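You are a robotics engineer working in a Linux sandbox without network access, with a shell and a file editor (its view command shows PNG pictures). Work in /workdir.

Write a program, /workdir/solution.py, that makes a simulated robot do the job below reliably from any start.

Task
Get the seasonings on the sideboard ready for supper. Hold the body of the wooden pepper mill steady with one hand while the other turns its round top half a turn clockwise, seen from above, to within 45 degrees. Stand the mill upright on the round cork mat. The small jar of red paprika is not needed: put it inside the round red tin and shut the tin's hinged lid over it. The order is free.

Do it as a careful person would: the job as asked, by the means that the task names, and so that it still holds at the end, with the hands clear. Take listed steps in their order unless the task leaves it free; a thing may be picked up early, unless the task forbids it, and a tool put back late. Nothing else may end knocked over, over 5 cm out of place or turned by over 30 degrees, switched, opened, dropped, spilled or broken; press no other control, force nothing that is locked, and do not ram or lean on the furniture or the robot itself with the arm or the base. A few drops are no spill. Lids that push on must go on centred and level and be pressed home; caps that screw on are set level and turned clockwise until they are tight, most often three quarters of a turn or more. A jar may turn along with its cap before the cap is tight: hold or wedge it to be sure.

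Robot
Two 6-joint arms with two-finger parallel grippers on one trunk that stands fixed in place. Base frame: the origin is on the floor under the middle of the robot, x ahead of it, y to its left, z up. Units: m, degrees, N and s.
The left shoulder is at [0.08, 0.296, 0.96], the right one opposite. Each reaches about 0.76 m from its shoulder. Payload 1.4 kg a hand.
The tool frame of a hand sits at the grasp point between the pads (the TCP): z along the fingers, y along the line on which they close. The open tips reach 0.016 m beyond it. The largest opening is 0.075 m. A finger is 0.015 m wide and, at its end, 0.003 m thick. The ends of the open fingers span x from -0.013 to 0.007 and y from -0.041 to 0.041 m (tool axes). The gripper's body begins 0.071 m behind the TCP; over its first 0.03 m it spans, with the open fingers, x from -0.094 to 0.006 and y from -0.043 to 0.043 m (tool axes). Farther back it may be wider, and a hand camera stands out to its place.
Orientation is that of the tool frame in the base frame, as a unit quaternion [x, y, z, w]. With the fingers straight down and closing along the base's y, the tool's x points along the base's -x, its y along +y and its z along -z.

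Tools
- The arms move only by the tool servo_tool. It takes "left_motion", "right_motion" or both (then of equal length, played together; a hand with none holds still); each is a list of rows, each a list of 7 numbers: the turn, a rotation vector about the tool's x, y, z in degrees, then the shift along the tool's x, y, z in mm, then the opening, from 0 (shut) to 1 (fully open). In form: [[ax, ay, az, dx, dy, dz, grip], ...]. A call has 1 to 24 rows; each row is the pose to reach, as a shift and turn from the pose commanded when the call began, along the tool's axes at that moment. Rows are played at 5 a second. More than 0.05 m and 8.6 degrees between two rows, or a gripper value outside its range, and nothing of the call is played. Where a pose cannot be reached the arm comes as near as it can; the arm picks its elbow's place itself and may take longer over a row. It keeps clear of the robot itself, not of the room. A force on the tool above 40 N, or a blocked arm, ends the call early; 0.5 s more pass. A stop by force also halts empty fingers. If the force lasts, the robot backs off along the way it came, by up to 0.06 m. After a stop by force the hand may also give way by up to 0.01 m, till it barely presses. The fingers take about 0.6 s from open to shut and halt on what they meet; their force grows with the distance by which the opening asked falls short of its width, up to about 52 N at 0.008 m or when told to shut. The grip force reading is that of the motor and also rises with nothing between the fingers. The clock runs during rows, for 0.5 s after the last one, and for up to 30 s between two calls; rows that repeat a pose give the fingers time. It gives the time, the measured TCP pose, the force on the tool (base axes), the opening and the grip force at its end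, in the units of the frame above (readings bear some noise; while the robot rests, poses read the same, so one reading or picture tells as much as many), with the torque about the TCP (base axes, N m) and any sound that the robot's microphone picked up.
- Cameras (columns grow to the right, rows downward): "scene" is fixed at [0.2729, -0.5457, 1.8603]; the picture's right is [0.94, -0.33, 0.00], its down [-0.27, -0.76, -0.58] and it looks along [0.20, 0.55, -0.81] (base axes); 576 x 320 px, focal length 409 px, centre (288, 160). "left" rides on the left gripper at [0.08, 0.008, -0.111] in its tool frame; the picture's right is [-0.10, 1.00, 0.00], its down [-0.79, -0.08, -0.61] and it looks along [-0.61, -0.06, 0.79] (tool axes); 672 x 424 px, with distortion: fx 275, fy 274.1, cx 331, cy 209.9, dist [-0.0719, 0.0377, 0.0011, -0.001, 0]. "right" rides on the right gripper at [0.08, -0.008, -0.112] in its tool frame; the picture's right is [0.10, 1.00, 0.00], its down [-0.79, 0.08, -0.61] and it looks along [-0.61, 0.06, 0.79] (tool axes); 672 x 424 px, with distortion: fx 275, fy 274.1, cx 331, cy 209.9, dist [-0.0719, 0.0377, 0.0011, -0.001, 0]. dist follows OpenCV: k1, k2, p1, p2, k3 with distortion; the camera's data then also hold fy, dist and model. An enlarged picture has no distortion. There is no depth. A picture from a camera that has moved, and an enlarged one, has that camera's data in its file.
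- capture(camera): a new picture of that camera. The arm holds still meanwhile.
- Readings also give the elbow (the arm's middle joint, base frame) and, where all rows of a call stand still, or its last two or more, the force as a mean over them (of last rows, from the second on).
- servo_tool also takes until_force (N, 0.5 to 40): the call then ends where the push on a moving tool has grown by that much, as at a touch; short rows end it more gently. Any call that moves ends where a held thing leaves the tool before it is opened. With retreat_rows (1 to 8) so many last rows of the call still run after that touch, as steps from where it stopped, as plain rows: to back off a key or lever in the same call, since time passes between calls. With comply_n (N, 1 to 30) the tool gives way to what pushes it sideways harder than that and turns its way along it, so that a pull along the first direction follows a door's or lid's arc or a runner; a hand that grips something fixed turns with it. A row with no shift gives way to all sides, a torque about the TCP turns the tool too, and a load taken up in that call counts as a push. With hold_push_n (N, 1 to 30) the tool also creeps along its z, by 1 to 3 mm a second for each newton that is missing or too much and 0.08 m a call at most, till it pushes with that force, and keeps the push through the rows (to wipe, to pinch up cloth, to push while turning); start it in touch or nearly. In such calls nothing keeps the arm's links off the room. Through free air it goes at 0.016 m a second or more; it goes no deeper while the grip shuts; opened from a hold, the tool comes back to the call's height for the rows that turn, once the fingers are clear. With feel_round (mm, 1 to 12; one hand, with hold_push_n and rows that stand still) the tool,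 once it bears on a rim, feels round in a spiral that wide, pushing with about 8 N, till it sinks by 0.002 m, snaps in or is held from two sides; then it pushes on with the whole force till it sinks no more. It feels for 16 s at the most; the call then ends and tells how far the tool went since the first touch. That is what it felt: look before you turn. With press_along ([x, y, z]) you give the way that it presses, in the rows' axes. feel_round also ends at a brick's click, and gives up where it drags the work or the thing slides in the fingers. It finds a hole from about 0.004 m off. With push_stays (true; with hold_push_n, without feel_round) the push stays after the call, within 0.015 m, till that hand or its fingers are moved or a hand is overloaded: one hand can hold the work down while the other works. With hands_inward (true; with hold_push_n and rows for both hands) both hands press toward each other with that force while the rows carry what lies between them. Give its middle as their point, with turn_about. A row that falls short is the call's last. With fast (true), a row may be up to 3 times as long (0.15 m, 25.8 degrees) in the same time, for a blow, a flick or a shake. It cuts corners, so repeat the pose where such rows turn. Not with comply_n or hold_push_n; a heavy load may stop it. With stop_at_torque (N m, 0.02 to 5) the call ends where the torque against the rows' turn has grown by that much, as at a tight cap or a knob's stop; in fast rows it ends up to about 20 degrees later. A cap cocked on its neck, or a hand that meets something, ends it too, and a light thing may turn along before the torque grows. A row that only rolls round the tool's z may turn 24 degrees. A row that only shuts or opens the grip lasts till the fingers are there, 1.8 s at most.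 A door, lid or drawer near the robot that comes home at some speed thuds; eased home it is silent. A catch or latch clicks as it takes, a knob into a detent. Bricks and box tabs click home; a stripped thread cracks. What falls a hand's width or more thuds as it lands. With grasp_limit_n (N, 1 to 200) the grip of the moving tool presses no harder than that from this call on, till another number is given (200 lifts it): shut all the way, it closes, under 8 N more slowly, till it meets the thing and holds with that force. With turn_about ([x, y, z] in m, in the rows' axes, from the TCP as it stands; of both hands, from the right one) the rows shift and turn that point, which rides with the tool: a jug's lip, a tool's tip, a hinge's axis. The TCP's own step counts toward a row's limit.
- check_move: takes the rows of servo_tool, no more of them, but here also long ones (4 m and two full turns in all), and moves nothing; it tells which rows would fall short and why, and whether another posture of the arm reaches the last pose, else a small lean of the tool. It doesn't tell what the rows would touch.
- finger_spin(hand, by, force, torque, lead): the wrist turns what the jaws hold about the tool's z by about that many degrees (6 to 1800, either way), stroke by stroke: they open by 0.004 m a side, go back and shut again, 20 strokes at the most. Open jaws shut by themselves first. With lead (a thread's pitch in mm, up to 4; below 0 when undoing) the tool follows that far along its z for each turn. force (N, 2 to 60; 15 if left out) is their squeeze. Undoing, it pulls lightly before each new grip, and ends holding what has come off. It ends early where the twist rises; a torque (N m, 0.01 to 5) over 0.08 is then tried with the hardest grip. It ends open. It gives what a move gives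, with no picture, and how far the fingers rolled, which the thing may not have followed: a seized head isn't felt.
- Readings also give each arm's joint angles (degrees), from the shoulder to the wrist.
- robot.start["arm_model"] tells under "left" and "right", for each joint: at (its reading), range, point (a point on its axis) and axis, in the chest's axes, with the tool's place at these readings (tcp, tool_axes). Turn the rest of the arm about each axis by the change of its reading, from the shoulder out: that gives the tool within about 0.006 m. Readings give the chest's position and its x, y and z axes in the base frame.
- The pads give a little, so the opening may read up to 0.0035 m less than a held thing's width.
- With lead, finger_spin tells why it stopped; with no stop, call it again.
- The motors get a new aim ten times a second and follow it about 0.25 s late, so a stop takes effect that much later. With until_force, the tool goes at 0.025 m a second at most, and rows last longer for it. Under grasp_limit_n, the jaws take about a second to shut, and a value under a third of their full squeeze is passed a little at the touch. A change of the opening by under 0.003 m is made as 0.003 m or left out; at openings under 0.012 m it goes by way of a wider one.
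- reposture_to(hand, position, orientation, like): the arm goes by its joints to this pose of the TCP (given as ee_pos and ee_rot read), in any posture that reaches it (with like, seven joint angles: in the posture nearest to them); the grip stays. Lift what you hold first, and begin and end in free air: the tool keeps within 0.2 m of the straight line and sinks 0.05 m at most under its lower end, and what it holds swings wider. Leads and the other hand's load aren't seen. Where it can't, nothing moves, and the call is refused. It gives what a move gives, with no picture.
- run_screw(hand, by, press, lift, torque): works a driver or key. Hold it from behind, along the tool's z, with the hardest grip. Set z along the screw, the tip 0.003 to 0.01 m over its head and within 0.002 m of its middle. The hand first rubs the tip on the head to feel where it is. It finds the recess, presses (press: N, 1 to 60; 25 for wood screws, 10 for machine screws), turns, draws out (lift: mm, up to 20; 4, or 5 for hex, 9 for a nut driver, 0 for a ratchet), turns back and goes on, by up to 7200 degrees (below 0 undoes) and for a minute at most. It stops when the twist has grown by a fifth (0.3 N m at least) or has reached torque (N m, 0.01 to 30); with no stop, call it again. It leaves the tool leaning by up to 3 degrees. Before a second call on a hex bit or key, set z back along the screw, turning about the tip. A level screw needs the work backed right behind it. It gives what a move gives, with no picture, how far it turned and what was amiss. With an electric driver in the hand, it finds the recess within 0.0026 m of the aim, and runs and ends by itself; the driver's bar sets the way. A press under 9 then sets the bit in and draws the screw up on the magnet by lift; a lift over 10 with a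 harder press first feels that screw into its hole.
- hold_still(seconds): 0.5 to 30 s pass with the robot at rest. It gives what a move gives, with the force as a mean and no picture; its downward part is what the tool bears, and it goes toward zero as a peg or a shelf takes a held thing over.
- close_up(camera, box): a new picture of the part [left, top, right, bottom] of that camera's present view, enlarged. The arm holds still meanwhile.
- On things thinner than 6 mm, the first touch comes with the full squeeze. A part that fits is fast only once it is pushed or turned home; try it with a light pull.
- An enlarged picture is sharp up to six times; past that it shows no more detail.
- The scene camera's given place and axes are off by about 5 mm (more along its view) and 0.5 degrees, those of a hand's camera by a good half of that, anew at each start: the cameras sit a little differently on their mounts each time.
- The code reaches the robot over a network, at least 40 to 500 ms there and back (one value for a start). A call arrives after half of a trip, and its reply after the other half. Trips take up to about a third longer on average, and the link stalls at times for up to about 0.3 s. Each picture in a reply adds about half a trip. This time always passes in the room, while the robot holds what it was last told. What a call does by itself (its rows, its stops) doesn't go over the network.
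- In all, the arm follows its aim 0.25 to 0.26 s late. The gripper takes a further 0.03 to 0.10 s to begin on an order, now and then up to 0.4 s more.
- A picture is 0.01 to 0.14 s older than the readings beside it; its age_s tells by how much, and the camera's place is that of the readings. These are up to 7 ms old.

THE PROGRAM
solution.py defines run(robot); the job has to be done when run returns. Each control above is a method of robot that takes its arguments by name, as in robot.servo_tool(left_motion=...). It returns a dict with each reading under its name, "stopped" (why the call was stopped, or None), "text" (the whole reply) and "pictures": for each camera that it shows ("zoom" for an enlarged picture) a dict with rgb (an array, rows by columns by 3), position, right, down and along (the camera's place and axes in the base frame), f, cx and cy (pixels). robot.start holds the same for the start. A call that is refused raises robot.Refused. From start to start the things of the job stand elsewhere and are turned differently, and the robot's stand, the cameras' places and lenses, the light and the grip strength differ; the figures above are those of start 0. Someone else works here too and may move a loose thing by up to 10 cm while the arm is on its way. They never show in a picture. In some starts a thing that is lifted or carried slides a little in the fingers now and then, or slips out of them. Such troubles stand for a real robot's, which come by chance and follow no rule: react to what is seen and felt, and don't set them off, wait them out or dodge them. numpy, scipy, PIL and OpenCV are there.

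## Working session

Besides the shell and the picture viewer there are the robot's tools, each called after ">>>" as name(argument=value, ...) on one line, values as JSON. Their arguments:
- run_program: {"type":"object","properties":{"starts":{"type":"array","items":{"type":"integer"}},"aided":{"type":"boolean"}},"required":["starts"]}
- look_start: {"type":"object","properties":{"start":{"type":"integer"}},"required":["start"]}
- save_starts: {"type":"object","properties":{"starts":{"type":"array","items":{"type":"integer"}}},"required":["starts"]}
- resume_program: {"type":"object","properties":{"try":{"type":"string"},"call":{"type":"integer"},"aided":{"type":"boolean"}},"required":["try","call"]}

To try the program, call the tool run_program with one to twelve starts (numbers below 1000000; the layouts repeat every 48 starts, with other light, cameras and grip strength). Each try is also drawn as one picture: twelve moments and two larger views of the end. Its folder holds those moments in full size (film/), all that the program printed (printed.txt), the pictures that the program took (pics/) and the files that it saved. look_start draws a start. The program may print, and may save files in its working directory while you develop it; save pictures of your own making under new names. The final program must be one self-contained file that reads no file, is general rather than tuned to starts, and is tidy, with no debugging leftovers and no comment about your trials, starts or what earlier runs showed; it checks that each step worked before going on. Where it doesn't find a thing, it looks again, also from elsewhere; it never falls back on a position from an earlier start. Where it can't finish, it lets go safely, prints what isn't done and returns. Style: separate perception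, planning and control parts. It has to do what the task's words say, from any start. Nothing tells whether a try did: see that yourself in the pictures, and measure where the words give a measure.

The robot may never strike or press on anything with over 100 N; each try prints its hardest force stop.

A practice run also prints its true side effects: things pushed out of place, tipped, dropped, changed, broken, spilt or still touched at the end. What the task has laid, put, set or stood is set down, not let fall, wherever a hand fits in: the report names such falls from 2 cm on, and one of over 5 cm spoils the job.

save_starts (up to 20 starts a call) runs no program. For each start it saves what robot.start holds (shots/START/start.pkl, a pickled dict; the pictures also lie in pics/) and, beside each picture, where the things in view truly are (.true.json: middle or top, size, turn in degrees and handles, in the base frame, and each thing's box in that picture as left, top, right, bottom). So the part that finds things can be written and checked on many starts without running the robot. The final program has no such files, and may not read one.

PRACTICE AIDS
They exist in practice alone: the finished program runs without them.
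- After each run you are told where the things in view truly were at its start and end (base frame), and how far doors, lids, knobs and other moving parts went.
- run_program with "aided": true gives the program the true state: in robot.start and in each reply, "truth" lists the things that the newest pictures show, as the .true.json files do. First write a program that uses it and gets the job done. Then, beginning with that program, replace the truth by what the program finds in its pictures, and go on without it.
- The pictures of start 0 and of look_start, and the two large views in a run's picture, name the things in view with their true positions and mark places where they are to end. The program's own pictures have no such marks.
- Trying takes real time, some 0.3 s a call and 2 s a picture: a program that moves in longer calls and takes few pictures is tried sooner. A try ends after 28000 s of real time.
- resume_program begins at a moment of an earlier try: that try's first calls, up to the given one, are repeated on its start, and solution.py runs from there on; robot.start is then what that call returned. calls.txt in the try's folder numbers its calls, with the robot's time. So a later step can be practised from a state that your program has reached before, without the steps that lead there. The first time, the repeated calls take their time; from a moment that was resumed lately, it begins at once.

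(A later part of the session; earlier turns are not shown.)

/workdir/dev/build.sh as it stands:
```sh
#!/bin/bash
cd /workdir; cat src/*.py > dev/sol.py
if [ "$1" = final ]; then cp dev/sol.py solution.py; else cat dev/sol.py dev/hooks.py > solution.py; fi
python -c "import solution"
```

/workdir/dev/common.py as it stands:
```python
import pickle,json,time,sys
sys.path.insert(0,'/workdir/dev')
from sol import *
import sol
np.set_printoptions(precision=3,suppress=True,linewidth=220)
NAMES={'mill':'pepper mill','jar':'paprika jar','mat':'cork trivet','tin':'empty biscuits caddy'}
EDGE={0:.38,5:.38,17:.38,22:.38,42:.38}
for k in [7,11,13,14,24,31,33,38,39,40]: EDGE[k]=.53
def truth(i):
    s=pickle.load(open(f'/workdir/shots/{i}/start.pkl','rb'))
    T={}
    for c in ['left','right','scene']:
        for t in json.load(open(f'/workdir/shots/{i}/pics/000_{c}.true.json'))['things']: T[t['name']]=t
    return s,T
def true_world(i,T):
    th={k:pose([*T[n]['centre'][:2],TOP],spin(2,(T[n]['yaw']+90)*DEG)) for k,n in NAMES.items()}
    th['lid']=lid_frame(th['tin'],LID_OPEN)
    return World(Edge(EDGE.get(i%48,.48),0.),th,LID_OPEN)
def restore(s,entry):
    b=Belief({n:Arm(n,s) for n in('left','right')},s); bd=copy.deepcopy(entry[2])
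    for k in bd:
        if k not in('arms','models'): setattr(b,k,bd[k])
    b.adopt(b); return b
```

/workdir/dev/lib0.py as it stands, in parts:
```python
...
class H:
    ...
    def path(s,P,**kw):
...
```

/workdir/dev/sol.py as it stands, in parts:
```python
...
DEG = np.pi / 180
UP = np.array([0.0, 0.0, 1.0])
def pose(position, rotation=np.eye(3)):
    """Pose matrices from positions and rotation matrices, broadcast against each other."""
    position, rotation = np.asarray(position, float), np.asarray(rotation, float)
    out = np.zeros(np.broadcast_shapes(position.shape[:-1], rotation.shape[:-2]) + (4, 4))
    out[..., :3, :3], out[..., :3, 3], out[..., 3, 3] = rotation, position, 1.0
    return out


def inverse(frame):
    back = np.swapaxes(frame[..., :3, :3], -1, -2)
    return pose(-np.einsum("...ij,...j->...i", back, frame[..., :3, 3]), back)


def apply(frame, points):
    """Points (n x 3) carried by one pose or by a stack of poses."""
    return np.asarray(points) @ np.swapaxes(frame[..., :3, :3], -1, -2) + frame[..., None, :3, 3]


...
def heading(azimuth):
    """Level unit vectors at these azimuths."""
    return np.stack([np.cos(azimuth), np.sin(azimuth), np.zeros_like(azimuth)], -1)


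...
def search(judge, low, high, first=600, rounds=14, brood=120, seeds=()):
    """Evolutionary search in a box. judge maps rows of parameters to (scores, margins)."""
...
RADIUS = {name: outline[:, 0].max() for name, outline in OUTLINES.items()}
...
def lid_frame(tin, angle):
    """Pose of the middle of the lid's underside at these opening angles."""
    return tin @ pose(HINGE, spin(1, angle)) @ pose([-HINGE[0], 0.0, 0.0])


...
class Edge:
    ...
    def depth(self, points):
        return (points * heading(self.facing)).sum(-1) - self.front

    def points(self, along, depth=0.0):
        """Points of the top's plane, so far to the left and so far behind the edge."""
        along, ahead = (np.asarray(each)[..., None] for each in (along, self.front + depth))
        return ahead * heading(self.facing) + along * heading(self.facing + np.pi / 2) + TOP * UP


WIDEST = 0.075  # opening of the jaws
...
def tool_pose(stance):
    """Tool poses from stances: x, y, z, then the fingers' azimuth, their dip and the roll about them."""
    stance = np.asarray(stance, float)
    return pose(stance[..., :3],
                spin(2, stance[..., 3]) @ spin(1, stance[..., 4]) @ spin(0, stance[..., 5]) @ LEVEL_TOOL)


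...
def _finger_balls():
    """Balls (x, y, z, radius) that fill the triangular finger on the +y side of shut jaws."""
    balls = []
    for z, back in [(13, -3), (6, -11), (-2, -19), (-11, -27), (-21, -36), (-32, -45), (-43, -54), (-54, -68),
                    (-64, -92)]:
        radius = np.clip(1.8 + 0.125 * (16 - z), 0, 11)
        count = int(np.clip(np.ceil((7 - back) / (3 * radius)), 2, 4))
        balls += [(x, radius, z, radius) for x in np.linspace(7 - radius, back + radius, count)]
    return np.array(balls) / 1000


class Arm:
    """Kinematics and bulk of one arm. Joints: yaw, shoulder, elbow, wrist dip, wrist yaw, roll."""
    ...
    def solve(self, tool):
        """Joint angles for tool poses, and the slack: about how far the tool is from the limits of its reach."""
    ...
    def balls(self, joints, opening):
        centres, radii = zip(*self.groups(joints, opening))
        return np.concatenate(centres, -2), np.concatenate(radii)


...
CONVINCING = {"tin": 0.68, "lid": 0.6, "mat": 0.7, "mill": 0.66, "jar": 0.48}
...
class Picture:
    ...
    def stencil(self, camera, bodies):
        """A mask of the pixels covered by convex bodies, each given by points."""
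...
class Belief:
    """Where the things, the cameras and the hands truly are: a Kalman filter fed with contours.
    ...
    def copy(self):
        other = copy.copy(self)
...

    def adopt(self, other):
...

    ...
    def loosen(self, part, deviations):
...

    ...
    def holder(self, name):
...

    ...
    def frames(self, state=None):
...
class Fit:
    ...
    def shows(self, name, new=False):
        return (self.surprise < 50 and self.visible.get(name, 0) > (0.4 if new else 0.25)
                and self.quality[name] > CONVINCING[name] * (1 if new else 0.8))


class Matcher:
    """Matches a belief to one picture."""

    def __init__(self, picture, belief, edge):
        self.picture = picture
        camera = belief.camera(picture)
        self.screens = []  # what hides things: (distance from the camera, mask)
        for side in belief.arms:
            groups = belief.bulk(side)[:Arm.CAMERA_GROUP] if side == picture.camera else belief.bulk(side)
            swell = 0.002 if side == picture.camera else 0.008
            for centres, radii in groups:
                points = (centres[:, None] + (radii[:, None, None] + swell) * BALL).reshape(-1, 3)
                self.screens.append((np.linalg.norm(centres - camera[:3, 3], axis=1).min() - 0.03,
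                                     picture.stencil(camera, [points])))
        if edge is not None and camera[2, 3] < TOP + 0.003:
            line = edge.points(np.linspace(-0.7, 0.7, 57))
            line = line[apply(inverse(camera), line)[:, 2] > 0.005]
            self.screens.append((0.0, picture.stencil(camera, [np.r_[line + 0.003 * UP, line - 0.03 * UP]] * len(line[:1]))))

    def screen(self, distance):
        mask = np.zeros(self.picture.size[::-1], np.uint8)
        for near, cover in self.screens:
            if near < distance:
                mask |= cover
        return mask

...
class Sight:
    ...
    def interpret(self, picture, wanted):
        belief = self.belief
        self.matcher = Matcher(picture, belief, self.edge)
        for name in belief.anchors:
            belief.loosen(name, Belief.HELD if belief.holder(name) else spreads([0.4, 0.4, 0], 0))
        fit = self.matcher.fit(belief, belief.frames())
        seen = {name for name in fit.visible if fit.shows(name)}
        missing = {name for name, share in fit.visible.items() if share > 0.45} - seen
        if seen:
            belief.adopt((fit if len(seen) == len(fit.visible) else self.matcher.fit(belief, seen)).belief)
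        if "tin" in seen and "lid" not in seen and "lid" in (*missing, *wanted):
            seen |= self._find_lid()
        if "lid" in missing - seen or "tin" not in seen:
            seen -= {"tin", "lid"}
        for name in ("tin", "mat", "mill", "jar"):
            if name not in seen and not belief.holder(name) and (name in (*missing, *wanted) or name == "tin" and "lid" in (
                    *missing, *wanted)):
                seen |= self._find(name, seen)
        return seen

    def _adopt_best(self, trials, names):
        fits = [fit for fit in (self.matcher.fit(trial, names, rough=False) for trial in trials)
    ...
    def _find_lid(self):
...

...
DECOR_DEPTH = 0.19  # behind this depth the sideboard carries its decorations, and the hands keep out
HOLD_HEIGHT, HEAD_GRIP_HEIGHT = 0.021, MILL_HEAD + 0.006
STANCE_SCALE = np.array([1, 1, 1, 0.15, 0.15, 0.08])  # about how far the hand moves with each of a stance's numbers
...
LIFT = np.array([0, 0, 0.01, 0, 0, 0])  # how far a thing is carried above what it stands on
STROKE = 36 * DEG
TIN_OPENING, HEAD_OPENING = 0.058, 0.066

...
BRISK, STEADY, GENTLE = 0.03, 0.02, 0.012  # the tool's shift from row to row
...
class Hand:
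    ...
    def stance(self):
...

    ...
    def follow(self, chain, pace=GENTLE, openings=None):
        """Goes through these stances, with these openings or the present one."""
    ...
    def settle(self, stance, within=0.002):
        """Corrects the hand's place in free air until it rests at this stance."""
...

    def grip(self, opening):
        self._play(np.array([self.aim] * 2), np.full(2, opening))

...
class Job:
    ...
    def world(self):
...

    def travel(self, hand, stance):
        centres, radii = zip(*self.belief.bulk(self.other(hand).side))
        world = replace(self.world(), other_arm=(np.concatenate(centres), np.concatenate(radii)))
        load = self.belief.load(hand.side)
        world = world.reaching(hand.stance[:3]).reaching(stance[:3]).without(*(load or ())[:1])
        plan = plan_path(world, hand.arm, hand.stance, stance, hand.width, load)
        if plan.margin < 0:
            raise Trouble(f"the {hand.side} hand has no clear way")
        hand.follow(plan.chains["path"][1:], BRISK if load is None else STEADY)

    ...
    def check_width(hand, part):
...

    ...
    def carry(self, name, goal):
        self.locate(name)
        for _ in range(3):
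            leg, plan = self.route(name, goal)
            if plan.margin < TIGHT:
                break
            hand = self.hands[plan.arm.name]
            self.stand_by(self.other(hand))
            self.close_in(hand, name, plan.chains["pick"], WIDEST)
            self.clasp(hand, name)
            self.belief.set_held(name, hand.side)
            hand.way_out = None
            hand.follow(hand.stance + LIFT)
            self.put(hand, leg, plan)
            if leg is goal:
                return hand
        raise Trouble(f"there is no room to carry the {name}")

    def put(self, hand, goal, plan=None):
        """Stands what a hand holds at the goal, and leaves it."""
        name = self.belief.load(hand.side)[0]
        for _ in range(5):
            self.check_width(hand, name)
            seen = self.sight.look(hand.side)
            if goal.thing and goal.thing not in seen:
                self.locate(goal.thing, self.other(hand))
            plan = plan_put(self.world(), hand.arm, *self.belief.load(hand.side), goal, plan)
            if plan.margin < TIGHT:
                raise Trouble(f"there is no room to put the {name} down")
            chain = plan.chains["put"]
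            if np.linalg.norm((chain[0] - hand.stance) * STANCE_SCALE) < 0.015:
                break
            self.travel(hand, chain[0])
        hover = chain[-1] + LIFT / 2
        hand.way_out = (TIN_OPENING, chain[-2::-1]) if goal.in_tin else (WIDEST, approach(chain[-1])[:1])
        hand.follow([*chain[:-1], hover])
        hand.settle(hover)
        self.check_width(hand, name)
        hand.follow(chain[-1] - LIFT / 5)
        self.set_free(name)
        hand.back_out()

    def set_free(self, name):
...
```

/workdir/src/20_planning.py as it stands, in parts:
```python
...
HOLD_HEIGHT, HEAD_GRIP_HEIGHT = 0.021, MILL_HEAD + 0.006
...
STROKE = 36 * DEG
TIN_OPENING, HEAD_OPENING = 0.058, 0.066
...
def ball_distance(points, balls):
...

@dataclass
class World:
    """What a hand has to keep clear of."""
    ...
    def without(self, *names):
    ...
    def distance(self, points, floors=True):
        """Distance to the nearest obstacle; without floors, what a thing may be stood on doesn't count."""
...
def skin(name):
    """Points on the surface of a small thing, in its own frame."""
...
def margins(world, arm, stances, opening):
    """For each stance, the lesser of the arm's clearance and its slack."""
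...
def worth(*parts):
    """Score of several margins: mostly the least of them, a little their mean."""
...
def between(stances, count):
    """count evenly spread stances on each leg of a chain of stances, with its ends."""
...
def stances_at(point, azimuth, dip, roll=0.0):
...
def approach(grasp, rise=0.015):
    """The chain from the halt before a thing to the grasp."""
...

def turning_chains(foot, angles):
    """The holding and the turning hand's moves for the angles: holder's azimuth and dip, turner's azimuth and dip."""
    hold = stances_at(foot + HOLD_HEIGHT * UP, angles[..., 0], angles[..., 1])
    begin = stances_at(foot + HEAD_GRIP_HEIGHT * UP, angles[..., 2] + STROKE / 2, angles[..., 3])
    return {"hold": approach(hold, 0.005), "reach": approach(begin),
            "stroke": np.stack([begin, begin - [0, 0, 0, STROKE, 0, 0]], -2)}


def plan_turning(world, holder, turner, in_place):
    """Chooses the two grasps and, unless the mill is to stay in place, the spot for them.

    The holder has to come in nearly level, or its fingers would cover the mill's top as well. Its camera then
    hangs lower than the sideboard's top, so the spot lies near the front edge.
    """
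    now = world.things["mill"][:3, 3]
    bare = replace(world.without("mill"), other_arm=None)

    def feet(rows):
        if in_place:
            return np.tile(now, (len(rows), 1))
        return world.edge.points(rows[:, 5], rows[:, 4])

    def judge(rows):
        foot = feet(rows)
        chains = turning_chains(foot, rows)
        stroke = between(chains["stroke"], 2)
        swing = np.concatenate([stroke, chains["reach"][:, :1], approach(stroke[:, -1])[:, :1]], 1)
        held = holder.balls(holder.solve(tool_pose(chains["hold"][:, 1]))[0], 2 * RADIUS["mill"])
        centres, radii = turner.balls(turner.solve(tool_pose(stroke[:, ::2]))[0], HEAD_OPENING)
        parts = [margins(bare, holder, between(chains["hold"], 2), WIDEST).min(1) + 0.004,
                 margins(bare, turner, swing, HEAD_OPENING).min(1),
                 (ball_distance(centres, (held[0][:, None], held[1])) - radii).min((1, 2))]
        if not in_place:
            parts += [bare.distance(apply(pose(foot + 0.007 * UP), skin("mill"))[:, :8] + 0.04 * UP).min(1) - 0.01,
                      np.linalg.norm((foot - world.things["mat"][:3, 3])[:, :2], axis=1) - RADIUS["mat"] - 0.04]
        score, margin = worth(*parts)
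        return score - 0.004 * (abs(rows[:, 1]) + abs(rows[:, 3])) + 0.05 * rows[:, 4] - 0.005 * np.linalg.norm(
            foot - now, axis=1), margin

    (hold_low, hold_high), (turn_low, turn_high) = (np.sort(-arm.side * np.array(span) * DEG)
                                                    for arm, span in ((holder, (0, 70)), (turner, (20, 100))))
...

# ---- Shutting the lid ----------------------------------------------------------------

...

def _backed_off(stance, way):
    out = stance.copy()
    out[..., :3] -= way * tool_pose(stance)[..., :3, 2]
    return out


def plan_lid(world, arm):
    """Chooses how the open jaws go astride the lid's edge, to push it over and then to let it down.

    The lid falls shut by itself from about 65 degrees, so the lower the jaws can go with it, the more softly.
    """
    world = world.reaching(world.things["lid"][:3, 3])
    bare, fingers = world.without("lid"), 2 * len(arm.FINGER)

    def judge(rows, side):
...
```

View /workdir/dev/v.png

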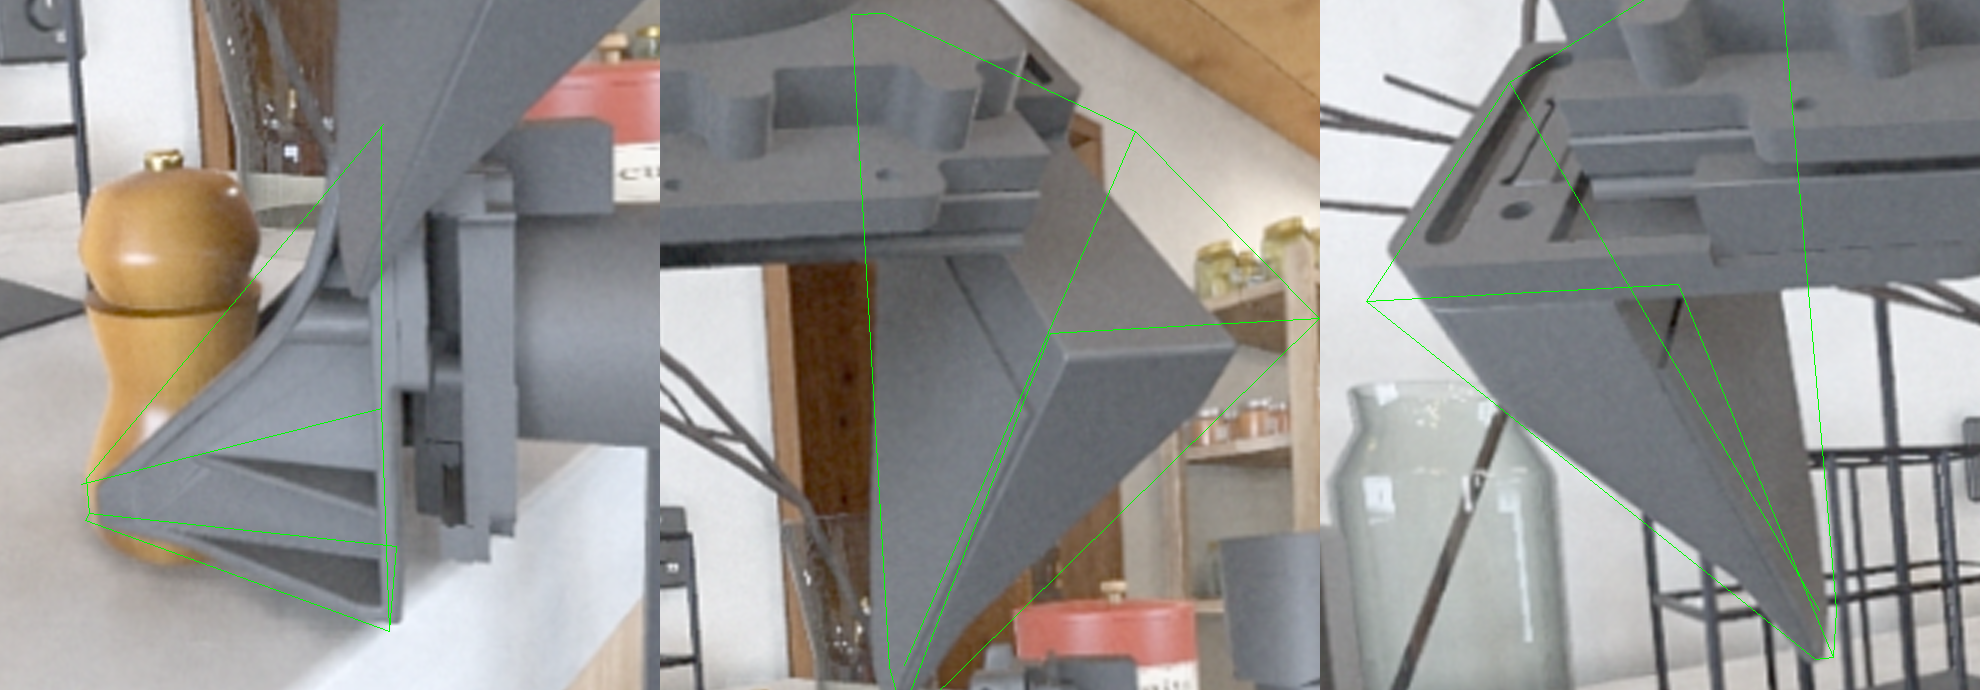

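```bash
cd /workdir; export OMP_NUM_THREADS=1 OPENBLAS_NUM_THREADS=1; cat > dev/ed.py <<'E'
def sub(fn,a,b):
    import glob
    fn=glob.glob('/workdir/src/'+fn+'*')[0]
    s=open(fn).read(); assert s.count(a)==1,(fn,a,s.count(a)); open(fn,'w').write(s.replace(a,b))
def cut(fn,a,z,b):
    import glob
    fn=glob.glob('/workdir/src/'+fn+'*')[0]
    s=open(fn).read(); assert s.count(a)==1,(fn,a,s.count(a)); i=s.index(a); j=s.index(z,i) if z else len(s); open(fn,'w').write(s[:i]+b+s[j:])
E
python - <<'E'
import sys; sys.path.insert(0,'dev')
from ed import *
cut('05','    for z, back in [(13','    return np.array(balls) / 1000','''    for z, back in [(13, -5), (6, -13), (-2, -21), (-11, -29), (-21, -38), (-32, -47), (-43, -58), (-54, -74),
                    (-64, -92)]:
        radius, front = min(1.8 + 0.125 * (16 - z), 11), 7.5 - z / 30
        count = int(np.clip(np.ceil((front - back) / (3 * radius)), 2, 4))
        balls += [(x, radius, z, radius) for x in np.linspace(front - radius, back + radius, count)]
''')
cut('20','def turning_chains','# ---- Shutting','''def turning_chains(foot, angles):
    """The holding and the turning hand's moves for the angles: holder's azimuth and dip, turner's azimuth and dip."""
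    hold = stances_at(foot + HOLD_HEIGHT * UP - 0.003 * heading(angles[..., 0]), angles[..., 0], angles[..., 1])
    begin = stances_at(foot + HEAD_GRIP_HEIGHT * UP, angles[..., 2] + STROKE / 2, angles[..., 3])
    end = begin - [0, 0, 0, STROKE, 0, 0]
    return {"hold": approach(hold, 0.005), "reach": np.stack([backed_off(end, 0.06), end], -2),
            "stroke": np.stack([begin, end], -2)}


def plan_turning(world, holder, turner, in_place):
    """Chooses the two grasps and, unless the mill is to stay in place, the spot for them.

    The holder has to come in nearly level, or its fingers would cover the mill's top as well. Its camera then
    hangs lower than the sideboard's top, so the spot lies near the front edge.
    """
    now = world.things["mill"][:3, 3]
    bare = replace(world.without("mill"), other_arm=None)

    def feet(rows):
        if in_place:
            return np.tile(now, (len(rows), 1))
        return world.edge.points(rows[:, 5], rows[:, 4])

    def judge(rows):
        foot = feet(rows)
        chains = turning_chains(foot, rows)
        swing = np.concatenate([between(chains["stroke"], 2), chains["reach"][:, :1]], 1)
        held = holder.balls(holder.solve(tool_pose(chains["hold"][:, 1]))[0], 2 * RADIUS["mill"])
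        centres, radii = turner.balls(turner.solve(tool_pose(swing))[0], HEAD_OPENING)
        parts = [margins(bare, holder, between(chains["hold"], 2), WIDEST).min(1) + 0.004,
                 margins(bare, turner, swing, HEAD_OPENING).min(1),
                 (ball_distance(centres, (held[0][:, None], held[1])) - radii).min((1, 2)) - 0.004]
        if not in_place:
            parts += [bare.distance(apply(pose(foot + 0.007 * UP), skin("mill"))[:, :8] + 0.04 * UP).min(1) - 0.01,
                      np.linalg.norm((foot - world.things["mat"][:3, 3])[:, :2], axis=1) - RADIUS["mat"] - 0.04]
        score, margin = worth(*parts)
        judge.parts = parts
        return score - 0.004 * abs(rows[:, 1]) - 0.001 * rows[:, 3] + 0.05 * rows[:, 4] - 0.005 * np.linalg.norm(
            foot - now, axis=1), margin

    (hold_low, hold_high), (turn_low, turn_high) = (np.sort(-arm.side * np.array(span) * DEG)
                                                    for arm, span in ((holder, (0, 70)), (turner, (10, 100))))
    best, margin = search(judge, [hold_low, 0, turn_low, 5 * DEG, 0.045, -0.2],
                          [hold_high, 15 * DEG, turn_high, 75 * DEG, 0.09, 0.2], first=600, rounds=20, brood=80)
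    judge(best[None]); plan_turning.parts = np.ravel(judge.parts)
    return Plan(holder, margin, {"foot": feet(best[None])[0], "angles": best[:4]})


''')
cut('20','def _backed_off','def plan_lid','')
sub('20','@dataclass\nclass Plan:','''def backed_off(stance, way):
    """The stance drawn back along the fingers."""
    out = stance.copy()
    out[..., :3] -= way * tool_pose(stance)[..., :3, 2]
    return out


@dataclass
class Plan:''')
s=open('src/20_planning.py').read().replace('_backed_off','backed_off'); open('src/20_planning.py','w').write(s)
E
dev/build.sh; cat > dev/study4.py <<'E'
from common import *
for i in map(int,sys.argv[1:]):
    s,T=truth(i); w=true_world(i,T).without('jar'); w.things['lid']=lid_frame(w.things['tin'],0.); A=[Arm(n,s) for n in('left','right')]
    o='%2d e%.2f mill d%3.0f y%4.0f'%(i,w.edge.front,w.edge.depth(w.things['mill'][:3,3])*1e3,w.things['mill'][1,3]*1e3)
    for h,t in (A,A[::-1]):
        p=plan_turning(w,h,t,False); f=p.chains['foot']
        o+=' | %s %4.1f %s d%.0f y%.0f %s'%(h.name[0],p.margin*1e3,(plan_turning.parts[:3]*1e3).round().astype(int),w.edge.depth(f)*1e3,f[1]*1e3,(p.chains['angles']/DEG).round().astype(int))
    print(o,flush=True)
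E
cd dev; (python study4.py 0 1 2 3 4 5 6 7 > a.txt &  python study4.py 11 13 14 17 22 24 31 33 > b.txt; wait); cat a.txt b.txt
```

```text
 0 e0.38 mill d 64 y 166 | l 11.4 [14 20 11] d78 y-1 [-30   0  68  54] | r 11.5 [13 21 11] d71 y99 [ 37   0 -61  55]
 1 e0.48 mill d195 y 242 | l  8.8 [13 20  9] d45 y62 [-54   0  76  20] | r  9.3 [12 20  9] d64 y161 [ 43   0 -42  50]
 2 e0.48 mill d 59 y 122 | l  7.6 [15 15  8] d75 y-7 [-31   0  30  47] | r  7.6 [15 29  8] d90 y114 [ 13   0 -30  48]
 3 e0.48 mill d192 y -42 | l  7.6 [15 20  8] d90 y-78 [-10   0  32  48] | r 11.4 [13 19 11] d45 y108 [ 54   0 -44  53]
 4 e0.48 mill d 59 y 126 | l  7.6 [15 20  8] d71 y-20 [-35   0  26  47] | r 11.4 [13 20 11] d45 y136 [ 54   0 -44  53]
 5 e0.38 mill d146 y 155 | l 11.5 [15 20 11] d75 y2 [-31   0  66  55] | r 11.5 [14 20 11] d65 y152 [ 40   0 -58  55]
 6 e0.48 mill d 73 y 112 | l  7.6 [13 20  8] d84 y-60 [-25   0  18  48] | r  7.6 [15 46  8] d74 y112 [ 32   0 -29  47]
 7 e0.53 mill d 91 y 121 | l  6.9 [15 16  7] d74 y-79 [-26   0  24  44] | r  7.6 [15 18  8] d80 y171 [ 26   0 -17  48]
11 e0.53 mill d178 y  80 | l  6.9 [15 13  7] d80 y-81 [-26   0  23  44] | r  7.6 [15 18  8] d79 y168 [ 27   0 -16  48]
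13 e0.53 mill d176 y 183 | l  7.6 [15 16  8] d80 y-158 [-27   0  17  48] | r  7.6 [15 28  8] d71 y188 [ 33   0 -10  48]
14 e0.53 mill d 86 y 116 | l  6.9 [15 16  7] d67 y-55 [-25   0  25  44] | r  7.6 [15  8  8] d82 y122 [ 25   0 -18  48]
17 e0.38 mill d137 y 127 | l 11.5 [15 19 11] d68 y31 [-35   0  63  54] | r 11.5 [14 20 11] d72 y77 [ 35   0 -62  55]
22 e0.38 mill d102 y  36 | l 11.5 [15 20 12] d67 y30 [-38   0  59  56] | r 11.4 [15 20 11] d73 y34 [ 33   0 -65  53]
24 e0.53 mill d162 y 121 | l  7.6 [15 19  8] d75 y-146 [-27   0  16  48] | r  7.6 [15 20  8] d69 y142 [ 37   0 -25  47]
31 e0.53 mill d188 y  -8 | l  7.6 [15 13  8] d80 y-136 [-26   0  17  48] | r  7.6 [15 20  8] d78 y158 [ 28   0 -15  48]
33 e0.53 mill d179 y  39 | l  6.7 [15  7  7] d51 y-13 [-44   0  29  45] | r  9.3 [15 12  9] d45 y132 [ 52   0 -32  50]
```

```bash
cd /workdir; export OMP_NUM_THREADS=1 OPENBLAS_NUM_THREADS=1; python - <<'E'
import sys; sys.path.insert(0,'dev')
from ed import *
cut('20','    hold = stances_at(foot + HOLD','\n\ndef plan_turning','''    hold, begin, end = (stances_at(foot + height * UP - SHORT * heading(azimuth), azimuth, dip) for height, azimuth, dip in [
        (HOLD_HEIGHT, angles[..., 0], angles[..., 1]),
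        (HEAD_GRIP_HEIGHT, angles[..., 2] + STROKE / 2, angles[..., 3]),
        (HEAD_GRIP_HEIGHT, angles[..., 2] - STROKE / 2, angles[..., 3])])
    return {"hold": approach(hold, 0.005), "reach": np.stack([backed_off(begin, 0.06), begin], -2),
            "stroke": np.stack([begin, end], -2)}
''')
sub('20','STROKE = 36 * DEG\n','STROKE = 30 * DEG\nSHORT = 0.005  # how far short of the mill\'s axis the hands stay that hold and turn it\n')
sub('20','HOLD_HEIGHT, HEAD_GRIP_HEIGHT = 0.021,','HOLD_HEIGHT, HEAD_GRIP_HEIGHT = 0.019,')
E
dev/build.sh; cat > dev/study4.py <<'E'
from common import *
B=np.array([(13,-5),(6,-13),(-2,-21),(-11,-29),(-21,-38),(-32,-47),(-43,-58),(-54,-74),(-64,-92)]); F=[]
for z in np.arange(-64,15,2.):
    back=np.interp(z,B[::-1,0],B[::-1,1]); r=min(1.8+.125*(16-z),11); F+=[(x,r,z,r) for x in np.linspace(7.5-z/30-r,back+r,12)]
F=np.array(F)/1000
for i in map(int,sys.argv[1:]):
    s,T=truth(i); w=true_world(i,T).without('jar'); w.things['lid']=lid_frame(w.things['tin'],0.); A=[Arm(n,s) for n in('left','right')]
    o='%2d e%.2f mill d%3.0f y%4.0f'%(i,w.edge.front,w.edge.depth(w.things['mill'][:3,3])*1e3,w.things['mill'][1,3]*1e3)
    for h,t in (A,A[::-1]):
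        p=plan_turning(w,h,t,False); f=p.chains['foot']; c=turning_chains(f,p.chains['angles'])
        h.FINGER=t.FINGER=F; H=h.balls(h.solve(tool_pose(c['hold'][1]))[0],.056); C,R=t.balls(t.solve(tool_pose(between(c['stroke'],6)))[0],HEAD_OPENING); del h.FINGER,t.FINGER
        o+=' | %s %4.1f %s dense %.0f d%.0f y%.0f %s'%(h.name[0],p.margin*1e3,(plan_turning.parts[:3]*1e3).round().astype(int),(ball_distance(C,H)-R).min()*1e3,w.edge.depth(f)*1e3,f[1]*1e3,(p.chains['angles']/DEG).round().astype(int))
    print(o,flush=True)
E
cd dev; (python study4.py 0 1 2 3 4  > a.txt &  python study4.py 11 13 14 24 33 > b.txt; wait); cat a.txt b.txt
```

```text
 0 e0.38 mill d 64 y 166 | l 13.4 [13 19 13] dense 16 d85 y-45 [-25   0  59  58] | r 13.6 [14 20 14] dense 16 d81 y171 [ 20   0 -65  61]
 1 e0.48 mill d195 y 242 | l  9.9 [13 20 10] dense 12 d75 y-20 [-17   0  36  47] | r 13.5 [13 20 13] dense 16 d62 y189 [ 44   0 -41  58]
 2 e0.48 mill d 59 y 122 | l  9.9 [13 19 10] dense 12 d78 y-10 [-23   0  30  47] | r 13.4 [13 17 13] dense 16 d60 y123 [ 45   0 -39  58]
 3 e0.48 mill d192 y -42 | l 11.8 [13 12 12] dense 15 d70 y-117 [-39   0  39  54] | r 13.5 [14 20 13] dense 16 d57 y138 [ 46   0 -39  58]
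 4 e0.48 mill d 59 y 126 | l  9.6 [12 18 10] dense 12 d88 y-17 [-23   0  29  46] | r 13.4 [13 19 13] dense 16 d59 y134 [ 45   0 -39  58]
11 e0.53 mill d178 y  80 | l  9.8 [13 11 10] dense 12 d76 y-89 [-32   0  22  47] | r  9.9 [13 20 10] dense 12 d81 y181 [ 30   0 -24  47]
13 e0.53 mill d176 y 183 | l  9.8 [13 19 10] dense 12 d77 y-119 [-32   0  21  47] | r  9.9 [13 20 10] dense 12 d81 y197 [ 29   0 -24  47]
14 e0.53 mill d 86 y 116 | l 10.7 [11 11 11] dense 14 d45 y87 [-55   0  77  11] | r  9.8 [13 20 10] dense 12 d78 y135 [ 32   0 -21  47]
24 e0.53 mill d162 y 121 | l  9.9 [13 20 10] dense 12 d79 y-144 [-31   0  22  47] | r  9.8 [13 20 10] dense 12 d76 y140 [ 29   0 -24  47]
33 e0.53 mill d179 y  39 | l  8.2 [10  9  8] dense 11 d45 y41 [-56   0  55  34] | r 12.4 [13 13 12] dense 15 d46 y145 [ 54   0 -26  55]
```

```bash
cd /workdir; python - <<'E'
import sys; sys.path.insert(0,'dev')
from ed import *
cut('10','            line = edge.points(np.linspace(-0.7','\n    def screen','''            front = np.concatenate([edge.points(np.linspace(-0.7, 0.7, 57)) + rise * UP for rise in (0.003, -0.03, -0.1)])
            front = front[apply(inverse(camera), front)[:, 2] > 0.005]
            self.screens.append((0.0, picture.stencil(camera, [front] if len(front) else [])))
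''')
cut('10','        fit = self.matcher.fit(belief, belief.frames())','        for name in ("tin", "mat", "mill", "jar"):','''        fit = self.matcher.fit(belief, belief.frames())
        if len(fit.missing()) > 1 and picture.camera != "scene":
            doubter = belief.copy()
            doubter.loosen(picture.camera + " sway", 5 * Belief.SWAY)
            second = self.matcher.fit(doubter, belief.frames())
            if len(second.seen()) > len(fit.seen()) + 1:
                fit = second
                belief.adopt(doubter)
        seen, missing = fit.seen(), fit.missing()
        if seen:
            belief.adopt((fit if len(seen) == len(fit.visible) else self.matcher.fit(belief, seen)).belief)
        if "tin" in seen and "lid" not in seen and "lid" in (*missing, *wanted):
            seen |= self._find_lid()
        if {"tin", "lid"} & missing - seen:
            seen -= {"tin", "lid"}
''')
sub('10','''            if name not in seen and not belief.holder(name) and (name in (*missing, *wanted) or name == "tin" and "lid" in (
                    *missing, *wanted)):
''','''            parts = {"tin", "lid"} if name == "tin" else {name}
            if parts & {*missing, *wanted} and not parts & seen and not belief.holder(name):
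''')
sub('10','''                and self.quality[name] > CONVINCING[name] * (1 if new else 0.8))
''','''                and self.quality[name] > CONVINCING[name] * (1 if new else 0.8))

    def seen(self):
        return {name for name in self.visible if self.shows(name)}

    def missing(self):
        """The things that the picture should show, but doesn't."""
        return {name for name, share in self.visible.items() if share > 0.45} - self.seen()
''')
sub('40','''        hand.follow(plan.chains["path"][1:], BRISK''','''        hand.trim = np.zeros(6)
        hand.follow(plan.chains["path"][1:], BRISK''')
sub('40','''            hand.follow(hand.stance + LIFT)
''','''            raised = hand.stance + LIFT
            hand.follow(raised + LIFT / 2)
            hand.settle(raised, 0.006)
''')
cut('40','        hover = chain[-1] + LIFT / 2','        self.set_free(name)','''        hand.way_out = (TIN_OPENING, chain[-2::-1]) if goal.in_tin else (WIDEST, approach(chain[-1])[:1])
        hand.trim = np.zeros(6)
        hand.follow(chain)
        self.check_width(hand, name)
        hand.touch_down(chain[-1])
''')
sub('30','    def grip(self, opening):','''    def touch_down(self, stance):
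        """Lowers a load till it stands, which is expected at this stance."""
        for beyond in (0.003, 0.007, 0.011):
            before = self.stance[2]
            self.follow(stance - [0, 0, beyond, 0, 0, 0])
            if before - self.stance[2] < 0.0015 and self.stance[2] < stance[2] + 0.004:
                return

    def grip(self, opening):''')
E
dev/build.sh
```

```text
(no output)
```

>>> run_program(starts=[0])

```text
start 0: the program ran to its end; ended at 379 s after 148 calls; force stops 0; side effects: none; picture: runs/018_start0/film.png
truly, at the start (base frame, m): pepper mill middle [0.444, 0.166, 0.963], turned -25.0 degrees; pepper mill top middle [0.444, 0.166, 1.013], turned to 0.0 degrees (shut 0.0, open 360.0); cork trivet middle [0.483, 0.334, 0.937], turned 167.0 degrees; paprika jar middle [0.569, 0.001, 0.967], turned -93.0 degrees; empty biscuits caddy middle [0.468, -0.256, 0.98], turned -130.0 degrees; empty biscuits caddy lid middle [0.543, -0.318, 1.101], turned to 105.0 degrees (shut 0.0, open 105.0); wine cooler dial middle [0.415, 0.457, 0.812], turned to 70.0 degrees (shut 0.0, open 140.0); wire bottle carrier middle [0.72, 0.175, 1.104], turned -90.0 degrees
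truly, at the end (base frame, m): pepper mill middle [0.481, 0.334, 0.977], turned -23.0 degrees; pepper mill top middle [0.481, 0.334, 1.027], turned to 193.5 degrees (shut 0.0, open 360.0); cork trivet middle [0.483, 0.334, 0.937], turned 167.0 degrees; empty biscuits caddy middle [0.468, -0.256, 0.98], turned -129.0 degrees; empty biscuits caddy lid middle [0.468, -0.256, 1.036], turned to -0.0 degrees (shut 0.0, open 105.0); wine cooler dial middle [0.415, 0.457, 0.812], turned to 70.0 degrees (shut 0.0, open 140.0); radio volume dial middle [0.665, 0.502, 1.045], turned to 0.0 degrees (shut 0.0, open 140.0); flared glass vase middle [0.65, -0.14, 1.03], turned -90.0 degrees
truly, parts that move: pepper mill top turns from 0 (shut) to 360 (open) degrees: 0 at the start, 0 to 193.5 on the way, 193.5 at the end; empty biscuits caddy lid turns from 0 (shut) to 105 (open) degrees: 105 at the start, -0 to 105 on the way, -0 at the end; wine cooler dial turns from 0 (shut) to 140 (open) degrees: 70 at the start, 70 to 70 on the way, 70 at the end; radio volume dial turns from 0 (shut) to 140 (open) degrees: 0 at the start, 0 to 0 on the way, 0 at the end
```

```bash
cd /workdir; cut -c1-175 runs/018_start0/log.txt | sed -n '/== shut_lid/,$p' | grep -v TEXT
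```

```text
== shut_lid None turned 0 [array([-0.2,  0.1, -0.2, -5.7,  1. , -3. ]), array([ 0.2, -0. , -0.1, -3.8, -1.4,  1.5])]
 see 15 left ['mill'] tin*(470,-254,-0) mat*(486,338,0) mill*(447,170,-0) lid*0 | chi0 mill 0.96/1.0 lid 0.61/1.0 tin 0.90/0.6 mat 0.97/1.0 sway [-0.2  0.1  0. ]
 plan_turning left margin 10.4 12.7s {'foot': [447.0, 170.0, 930.0], 'angles': [-39.0, 0.0, 84.0, 22.0]}
 plan_turning right margin 13.7 15.0s {'foot': [447.0, 170.0, 930.0], 'angles': [29.0, 0.0, -56.0, 64.0]}
  t177 r 2 [272, -330, 1077, 33, 40, 0] lag [-0.4 -0.2  0.6] [ 0.3 -0.2  0.1] w74.9 F [-0.6  1.6 -2. ]  
 plan_path right margin 15.8 0.0s {}
  t185 r 32 [382, 130, 954, 29, 1, 0] lag [-0.2  2.7  0.4] [ 0.1 -0.5 -0.2] w74.9 F [-3.5 -5.8  2.1]  
 see 16 right ['mill'] tin(470,-254,-0) mat(486,338,0) mill(447,170,-0) lid0 | chi0 mill 0.77/0.2 sway [ 0.  0. -0.]
 see 17 left ['mill'] tin(470,-254,-0) mat*(486,338,0) mill*(447,170,-0) lid*0 | chi0 mill 0.97/1.0 lid 0.71/0.9 mat 0.96/1.0 sway [-0.2  0.1  0. ]
  t192 r 3 [404, 146, 957, 29, 0, 1] lag [ 1.6  0.9 -5. ] [-0.8  0.1  0.1] w74.9 F [-3.1 -3.7  0.8]  
 see 18 right ['mill'] tin(469,-254,-0) mat(486,337,0) mill*(446,169,-0) lid0 | chi1 mill 0.88/0.3 sway [0.3 0.4 0.1]
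  t196 r 4 [440, 167, 954, 29, 0, 0] lag [ 2.2 -0.4 -5.1] [-0.6  0.3  0.1] w74.9 F [-4.9 -6.8  2.4]  
  t197 r 1 [442, 166, 947, 29, 1, 0] lag [ 2.5  0.2 -3. ] [-0.4  0.1  0.4] w74.9 F [-4.1 -2.7  1.9]  
  t198 r 1 [443, 168, 948, 29, 1, 0] lag [ 1.7 -0.4 -2.1] [-0.2 -0.2  0.2] w74.9 F [-2.7 -4.4 -0.7]  
  t200 r 2 [443, 168, 948, 29, 1, 0] lag [ 1.5 -0.5 -2.1] [-0.3 -0.   0.2] w51.1 F [-1.4 -0.9  1.4]  
  t201 l 2 [269, 334, 1080, -33, 40, 0] lag [-0.5 -1.2 -0.8] [-0.4  0.2 -0.4] w65.9 F [ 0.3 -0.5 -1. ]  
 plan_path left margin 22.8 13.9s {}
  t219 l 18 [421, 191, 1071, -41, 64, 0] lag [ 1.4 -1.  -0.7] [ 0.2 -0.  -0.5] w65.9 F [-4.5  1.5 -3.2]  
 see 19 left ['mill'] tin(469,-254,-0) mat*(485,338,0) mill*(445,170,-0) lid0 | chi1 mill 0.96/0.5 lid 0.29/0.6 tin 0.87/0.5 mat 0.99/0.4 sway [-0.4  0.2 -0.1]
  t226 l 2 [429, 186, 1055, -41, 63, 0] lag [ 0.6 -2.1 -6. ] [ 0.4  0.5 -0.4] w65.9 F [-1.2  1.7  1.4]  
 see 20 left ['mill'] tin(468,-254,-0) mat*(485,338,0) mill*(445,170,-0) lid0 | chi1 mill 0.93/0.5 lid 0.32/0.6 tin 0.82/0.4 mat 0.99/0.3 sway [-0.4  0.5 -0.3]
  t232 l 4 [440, 175, 1024, -41, 63, 0] lag [ 0.7 -0.9 -6.7] [ 0.5  0.5 -0.1] w65.9 F [0.3 0.3 1.3]  
  t233 l 1 [442, 173, 1015, -41, 64, 0] lag [ 0.4 -0.  -5. ] [0.3 0.5 0.2] w65.9 F [-2.2  1.6 -1.2]  
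  t234 l 2 [441, 172, 1016, -42, 64, 0] lag [ 1.4  0.3 -5.5] [0.4 0.3 0.1] w48.8 F [0.2 1.3 1.2]  
  t237 l 7 [442, 172, 1016, -69, 64, 2] lag [-0.7  0.7 -5.7] [ 0.1  1.3 -0.7] w48.8 F [-7.6  1.3 -1.1]  
  t238 l 2 [443, 172, 1016, -69, 64, 2] lag [-1.2  0.4 -5.7] [ 0.2  1.4 -0.6] w65.9 F [-6.   0.6 -1.9]  
  t240 l 7 [442, 173, 1007, -42, 65, -1] lag [-0.4 -0.8  2.6] [ 0.1 -0.7  0.1] w65.9 F [ 5.  -1.3  2.5]  
  t241 l 1 [441, 174, 1016, -41, 64, 0] lag [-0.4 -0.9  3.9] [ 0.  -0.6 -0.1] w65.9 F [ 7.5 -0.4  3.6]  
  t243 l 2 [440, 172, 1016, -42, 64, 0] lag [1.2 0.2 3.8] [ 0.1 -0.9  0.2] w48.8 F [3.8 0.5 0.4]  
  t246 l 7 [441, 175, 1017, -68, 64, 2] lag [-0.2 -2.   3. ] [-0.8  0.1 -0.7] w48.8 F [-4.8 -0.5  0.1]  
  t247 l 2 [441, 174, 1017, -69, 64, 2] lag [ 0.2 -1.1  3.2] [-0.4 -0.  -0.5] w65.5 F [-1.9 -1.2 -1.5]  
  t249 l 7 [441, 173, 1017, -41, 64, 0] lag [-0.3 -0.4  2.3] [-0.1 -0.6  0.1] w65.5 F [5.  0.  1.7]  
  t251 l 2 [440, 172, 1017, -42, 64, 0] lag [0.7 0.6 2.4] [ 0.3 -0.8  0.1] w48.8 F [ 1.4  0.  -0.2]  
  t253 l 7 [441, 174, 1018, -69, 64, 2] lag [-0.2 -1.2  2. ] [-0.7  0.1 -0.1] w48.8 F [-3.8 -0.9  0.1]  
  t255 l 2 [441, 174, 1018, -69, 64, 2] lag [ 0.2 -1.   1.7] [-0.8  0.2 -0.2] w65.9 F [-3.5  0.1 -2.2]  
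  t257 l 7 [442, 174, 1016, -41, 64, 0] lag [-1.  -0.8  3.2] [ 0.2 -0.6  0.1] w65.9 F [ 5.4 -0.4  2.7]  
  t258 l 2 [440, 172, 1016, -42, 64, -1] lag [0.6 0.4 3.2] [ 0.5 -0.6  0.1] w48.8 F [ 0.4  0.  -0.2]  
  t260 l 7 [441, 173, 1017, -69, 64, 2] lag [-0.3 -0.5  2.6] [-0.6  0.  -0.6] w48.8 F [-7.8  0.8  1.1]  
  t262 l 2 [441, 173, 1017, -69, 64, 2] lag [-0.3 -0.4  2.5] [-0.6  0.1 -0.5] w65.9 F [-3.6  0.7 -3.9]  
  t264 l 7 [441, 174, 1016, -41, 64, 0] lag [-0.5 -1.4  3.1] [ 0.1 -0.7  0.2] w65.9 F [-0.2  0.7 -0.4]  
  t265 l 2 [440, 173, 1016, -42, 64, -1] lag [ 1.2 -0.2  3.1] [ 0.5 -1.   0. ] w48.8 F [ 4.9 -0.5  2.7]  
  t268 l 7 [441, 174, 1018, -69, 64, 2] lag [ 0.1 -1.2  2. ] [-0.9 -0.1 -0.6] w48.8 F [-6.4 -0.3  0.2]  
  t269 l 2 [441, 173, 1018, -69, 64, 1] lag [ 0.1 -0.3  1.9] [-0.4 -0.2 -0.3] w65.5 F [-4.3  0.  -2.8]  
  t271 l 7 [442, 174, 1016, -41, 64, 0] lag [-1.4 -1.4  3.1] [ 0.2 -0.6  0.1] w65.5 F [ 6.3 -0.4  3.4]  
  t273 l 2 [441, 172, 1016, -42, 64, -1] lag [0.1 0.3 3.2] [ 0.2 -0.9  0.1] w48.8 F [ 6.1 -1.6  2.7]  
  t275 l 7 [440, 173, 1017, -69, 64, 2] lag [ 0.4 -0.   3. ] [-0.6  0.1 -0.4] w48.8 F [-8.9  1.6 -4.8]  
  t277 l 2 [440, 174, 1020, -69, 64, 2] lag [ 0.4 -1.   0.2] [-0.6  0.2 -0.3] w65.9 F [-3.5  0.2 -2.3]  
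  t279 l 7 [441, 173, 1017, -40, 64, 1] lag [-0.6 -0.6  2.9] [-0.3 -0.6  0.1] w65.9 F [ 0.4  0.5 -0.4]  
  t280 l 2 [440, 172, 1016, -42, 64, 0] lag [0.5 0.7 3.1] [ 0.2 -0.7  0.2] w49.1 F [-1.4  0.3 -0.7]  
  t282 l 5 [441, 173, 1017, -58, 64, 2] lag [ 0.2 -0.7  2.6] [-0.5 -0.1 -0.4] w48.8 F [-6.   0.9 -0.6]  
  t284 l 2 [441, 173, 1017, -58, 64, 2] lag [ 0.1 -0.8  2.6] [-0.3  0.1 -0.3] w65.9 F [-3.7 -0.5 -3. ]  
  t286 l 5 [442, 174, 1017, -41, 64, 0] lag [-1.1 -0.9  2.5] [-0.1 -0.6  0.3] w65.9 F [ 9.5 -1.7  4.8]  
  t287 l 5 [424, 186, 1067, -40, 64, 1] lag [-1.3  2.8  6.3] [-0.5 -0.8 -0. ] w65.9 F [-1.4 -1.5 -3.3]  
 plan_path left margin 19.6 17.0s {}
  t308 l 14 [275, 331, 1083, -33, 40, 1] lag [-3.2 -1.2 -2.7] [-0.5  0.4 -0.2] w65.9 F [ 1.8 -0.4  2.2]  
  t310 r 2 [442, 170, 947, 30, 1, 0] lag [ 1.6 -1.9 -0.9] [ 0.1 -0.1 -0.3] w74.9 F [-1.7 -1.4 -0.3]  
  t312 r 6 [386, 133, 944, 30, 2, -1] lag [-2.2  0.6  6.9] [ 1.  -0.6 -0.2] w74.9 F [ 3.8  4.  -1.7]  
== turn_top None turned 178 [array([-0.2,  0. , -0.1, -5.7,  1. , -3. ]), array([ 0.2,  0. , -0.3, -3.7, -1.3,  1.5])]
 see 21 left ['mill'] tin(468,-254,-0) mat*(485,338,0) mill*(446,171,-0) lid*0 | chi4 mill 0.88/1.0 lid 0.55/1.0 tin 0.60/0.1 mat 0.98/0.9 sway [ 0.1 -0.8 -0.4]
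 plan_carry left margin 20.0 3.3s {'pick': [446, 171, 972, -18, 24, 0], 'put': [485, 338, 986, -18, 24, 0]}
 plan_path right margin 6.7 0.0s {}
  t326 r 31 [271, -330, 1078, 33, 40, 0] lag [0.9 0.1 1.8] [ 0.1 -0.1  0.4] w74.9 F [ 1.4  2.4 -0.5]  
  t327 l 2 [273, 329, 1082, -33, 40, 1] lag [-1.8 -0.  -1.4] [-0.4  0.2 -0.4] w74.9 F [1.5 0.9 1.9]  
 plan_path left margin 38.4 0.0s {}
  t331 l 17 [379, 194, 990, -18, 24, 0] lag [ 0.4 -1.2 -3.4] [0.1 0.1 0.1] w74.9 F [0.5 1.4 3. ]  
 see 22 left ['mill'] tin*(468,-254,-0) mat*(485,338,0) mill*(446,172,-0) lid*0 | chi3 mill 0.97/1.0 tin 0.68/0.6 lid 0.97/0.4 mat 0.99/0.6 sway [ 0.9 -0.2 -0.1]
  t336 l 3 [402, 187, 977, -18, 24, 0] lag [ 4.3 -2.2  4.2] [-0.2 -0.6 -0.2] w74.9 F [-2.  -0.1 -1.4]  
 see 23 left ['mill'] tin*(468,-254,-0) mat*(485,338,0) mill*(446,172,-0) lid*0 | chi1 mill 0.96/1.0 tin 0.68/0.6 lid 1.00/0.3 mat 1.00/0.5 sway [ 0.9 -0.5 -0.1]
  t340 l 4 [441, 173, 969, -18, 25, 0] lag [ 4.7 -1.2  3.5] [-0.3 -0.7 -0.2] w74.9 F [-3.9  0.7 -0.4]  
  t341 l 1 [447, 171, 973, -18, 24, 0] lag [ 3.5 -0.1  2.1] [-0.2 -0.6 -0.1] w74.9 F [-4.1  0.6 -0.1]  
  t342 l 1 [447, 172, 973, -18, 24, 0] lag [2.  0.3 0.7] [-0.1 -0.5  0. ] w74.9 F [-1.6  0.   0.1]  
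  t343 l 1 [448, 172, 974, -18, 23, 0] lag [-0.2  0.5 -1.5] [0.1 0.  0.2] w74.9 F [ 0.3 -0.7 -0.3]  
  t345 l 2 [448, 172, 974, -18, 23, 0] lag [-0.1  0.8 -1.5] [0.2 0.  0.1] w50.7 F [ 1.4 -0.6  1.5]  
  t346 l 2 [444, 172, 975, -18, 25, 0] lag [ 5.7 -0.5 14.2] [-0.5 -2.1  0.2] w50.7 F [-0.4 -1.3 -3.7]  
  t347 l 1 [445, 173, 979, -18, 25, 0] lag [ 8.9 -1.8 19.3] [-1.1 -3.3  0.1] w50.7 F [-0.9  1.  -4.6]  
  t348 l 1 [447, 173, 982, -18, 24, 0] lag [10.3 -3.  20.9] [-1.4 -4.1 -0. ] w50.7 F [ 0.6  0.4 -3.2]  
 see 24 left  tin*(468,-255,-0) mat*(484,337,0) mill*(444,175,7) lid0 | chi3 mill 0.72/0.7 tin 0.75/0.5 lid 0.97/0.2 mat 0.98/0.4 sway [ 0.7 -0.6 -0.2] tilt 2
 plan_put left margin 20.0 0.9s {'put': [485, 336, 989, -18, 22, 0]}
 plan_path left margin 18.5 2.9s {}
  t358 l 9 [478, 334, 990, -18, 25, -2] lag [9.  2.4 9. ] [ 0.5 -2.7 -0.4] w50.7 F [-3.1 -1.8 -1. ]  
 see 25 left  tin(468,-254,0) mat*(484,338,0) mill(474,332,15) lid0 | chi4 mill 0.47/0.6 mat 0.98/0.6 sway [ 0.1 -1.3  0.3] tilt 3
 plan_put left margin 20.0 1.0s {'put': [485, 337, 989, -18, 22, 0]}
  t363 l 2 [482, 337, 988, -18, 23, -1] lag [3.7 0.4 0.1] [ 0.3 -1.1 -0.4] w50.7 F [0.  0.4 2.9]  
  t364 l 1 [484, 337, 988, -18, 23, -1] lag [ 1.3 -0.1 -2.6] [ 0.1 -0.4 -0.3] w50.7 F [1.1 0.3 2.1]  
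  t365 l 2 [485, 337, 988, -18, 22, 0] lag [ 0.6 -0.  -2.3] [-0.1  0.  -0.3] w74.9 F [ 1.4 -0.6  2.5]  
  t367 l 6 [422, 360, 1007, -18, 22, 0] lag [-3.5 -0.8 -2.6] [-0.3  0.6 -0.1] w74.9 F [3.6 0.3 0.5]  
 see 26 left ['mill'] tin(469,-254,0) mat*(484,338,0) mill*(482,338,14) lid0 | chi0 mill 0.80/1.0 tin 0.65/0.2 lid 0.93/0.2 mat 0.96/0.8 sway [-0.1 -0.8  0.2]
 see 27 left ['mat'] tin(469,-254,0) mat*(484,338,0) mill*(482,338,14) lid0 | chi0 mill 0.81/1.0 tin 0.61/0.2 lid 1.00/0.2 mat 0.98/0.8 sway [-0.1 -0.8  0.3]
== stand_mill None turned 178 [array([-0.4, -0. ,  0.2, -5.9,  1.1, -3.1]), array([ 0.3,  0.1, -0.4, -3.7, -1.3,  1.5])]
 plan_path left margin 32.6 0.0s {}
  t379 l 15 [273, 330, 1078, -34, 40, 0] lag [-0.7  0.9  2.5] [ 0.2 -0.2  0. ] w74.9 F [ 0.4 -5.  -4.6]  
```

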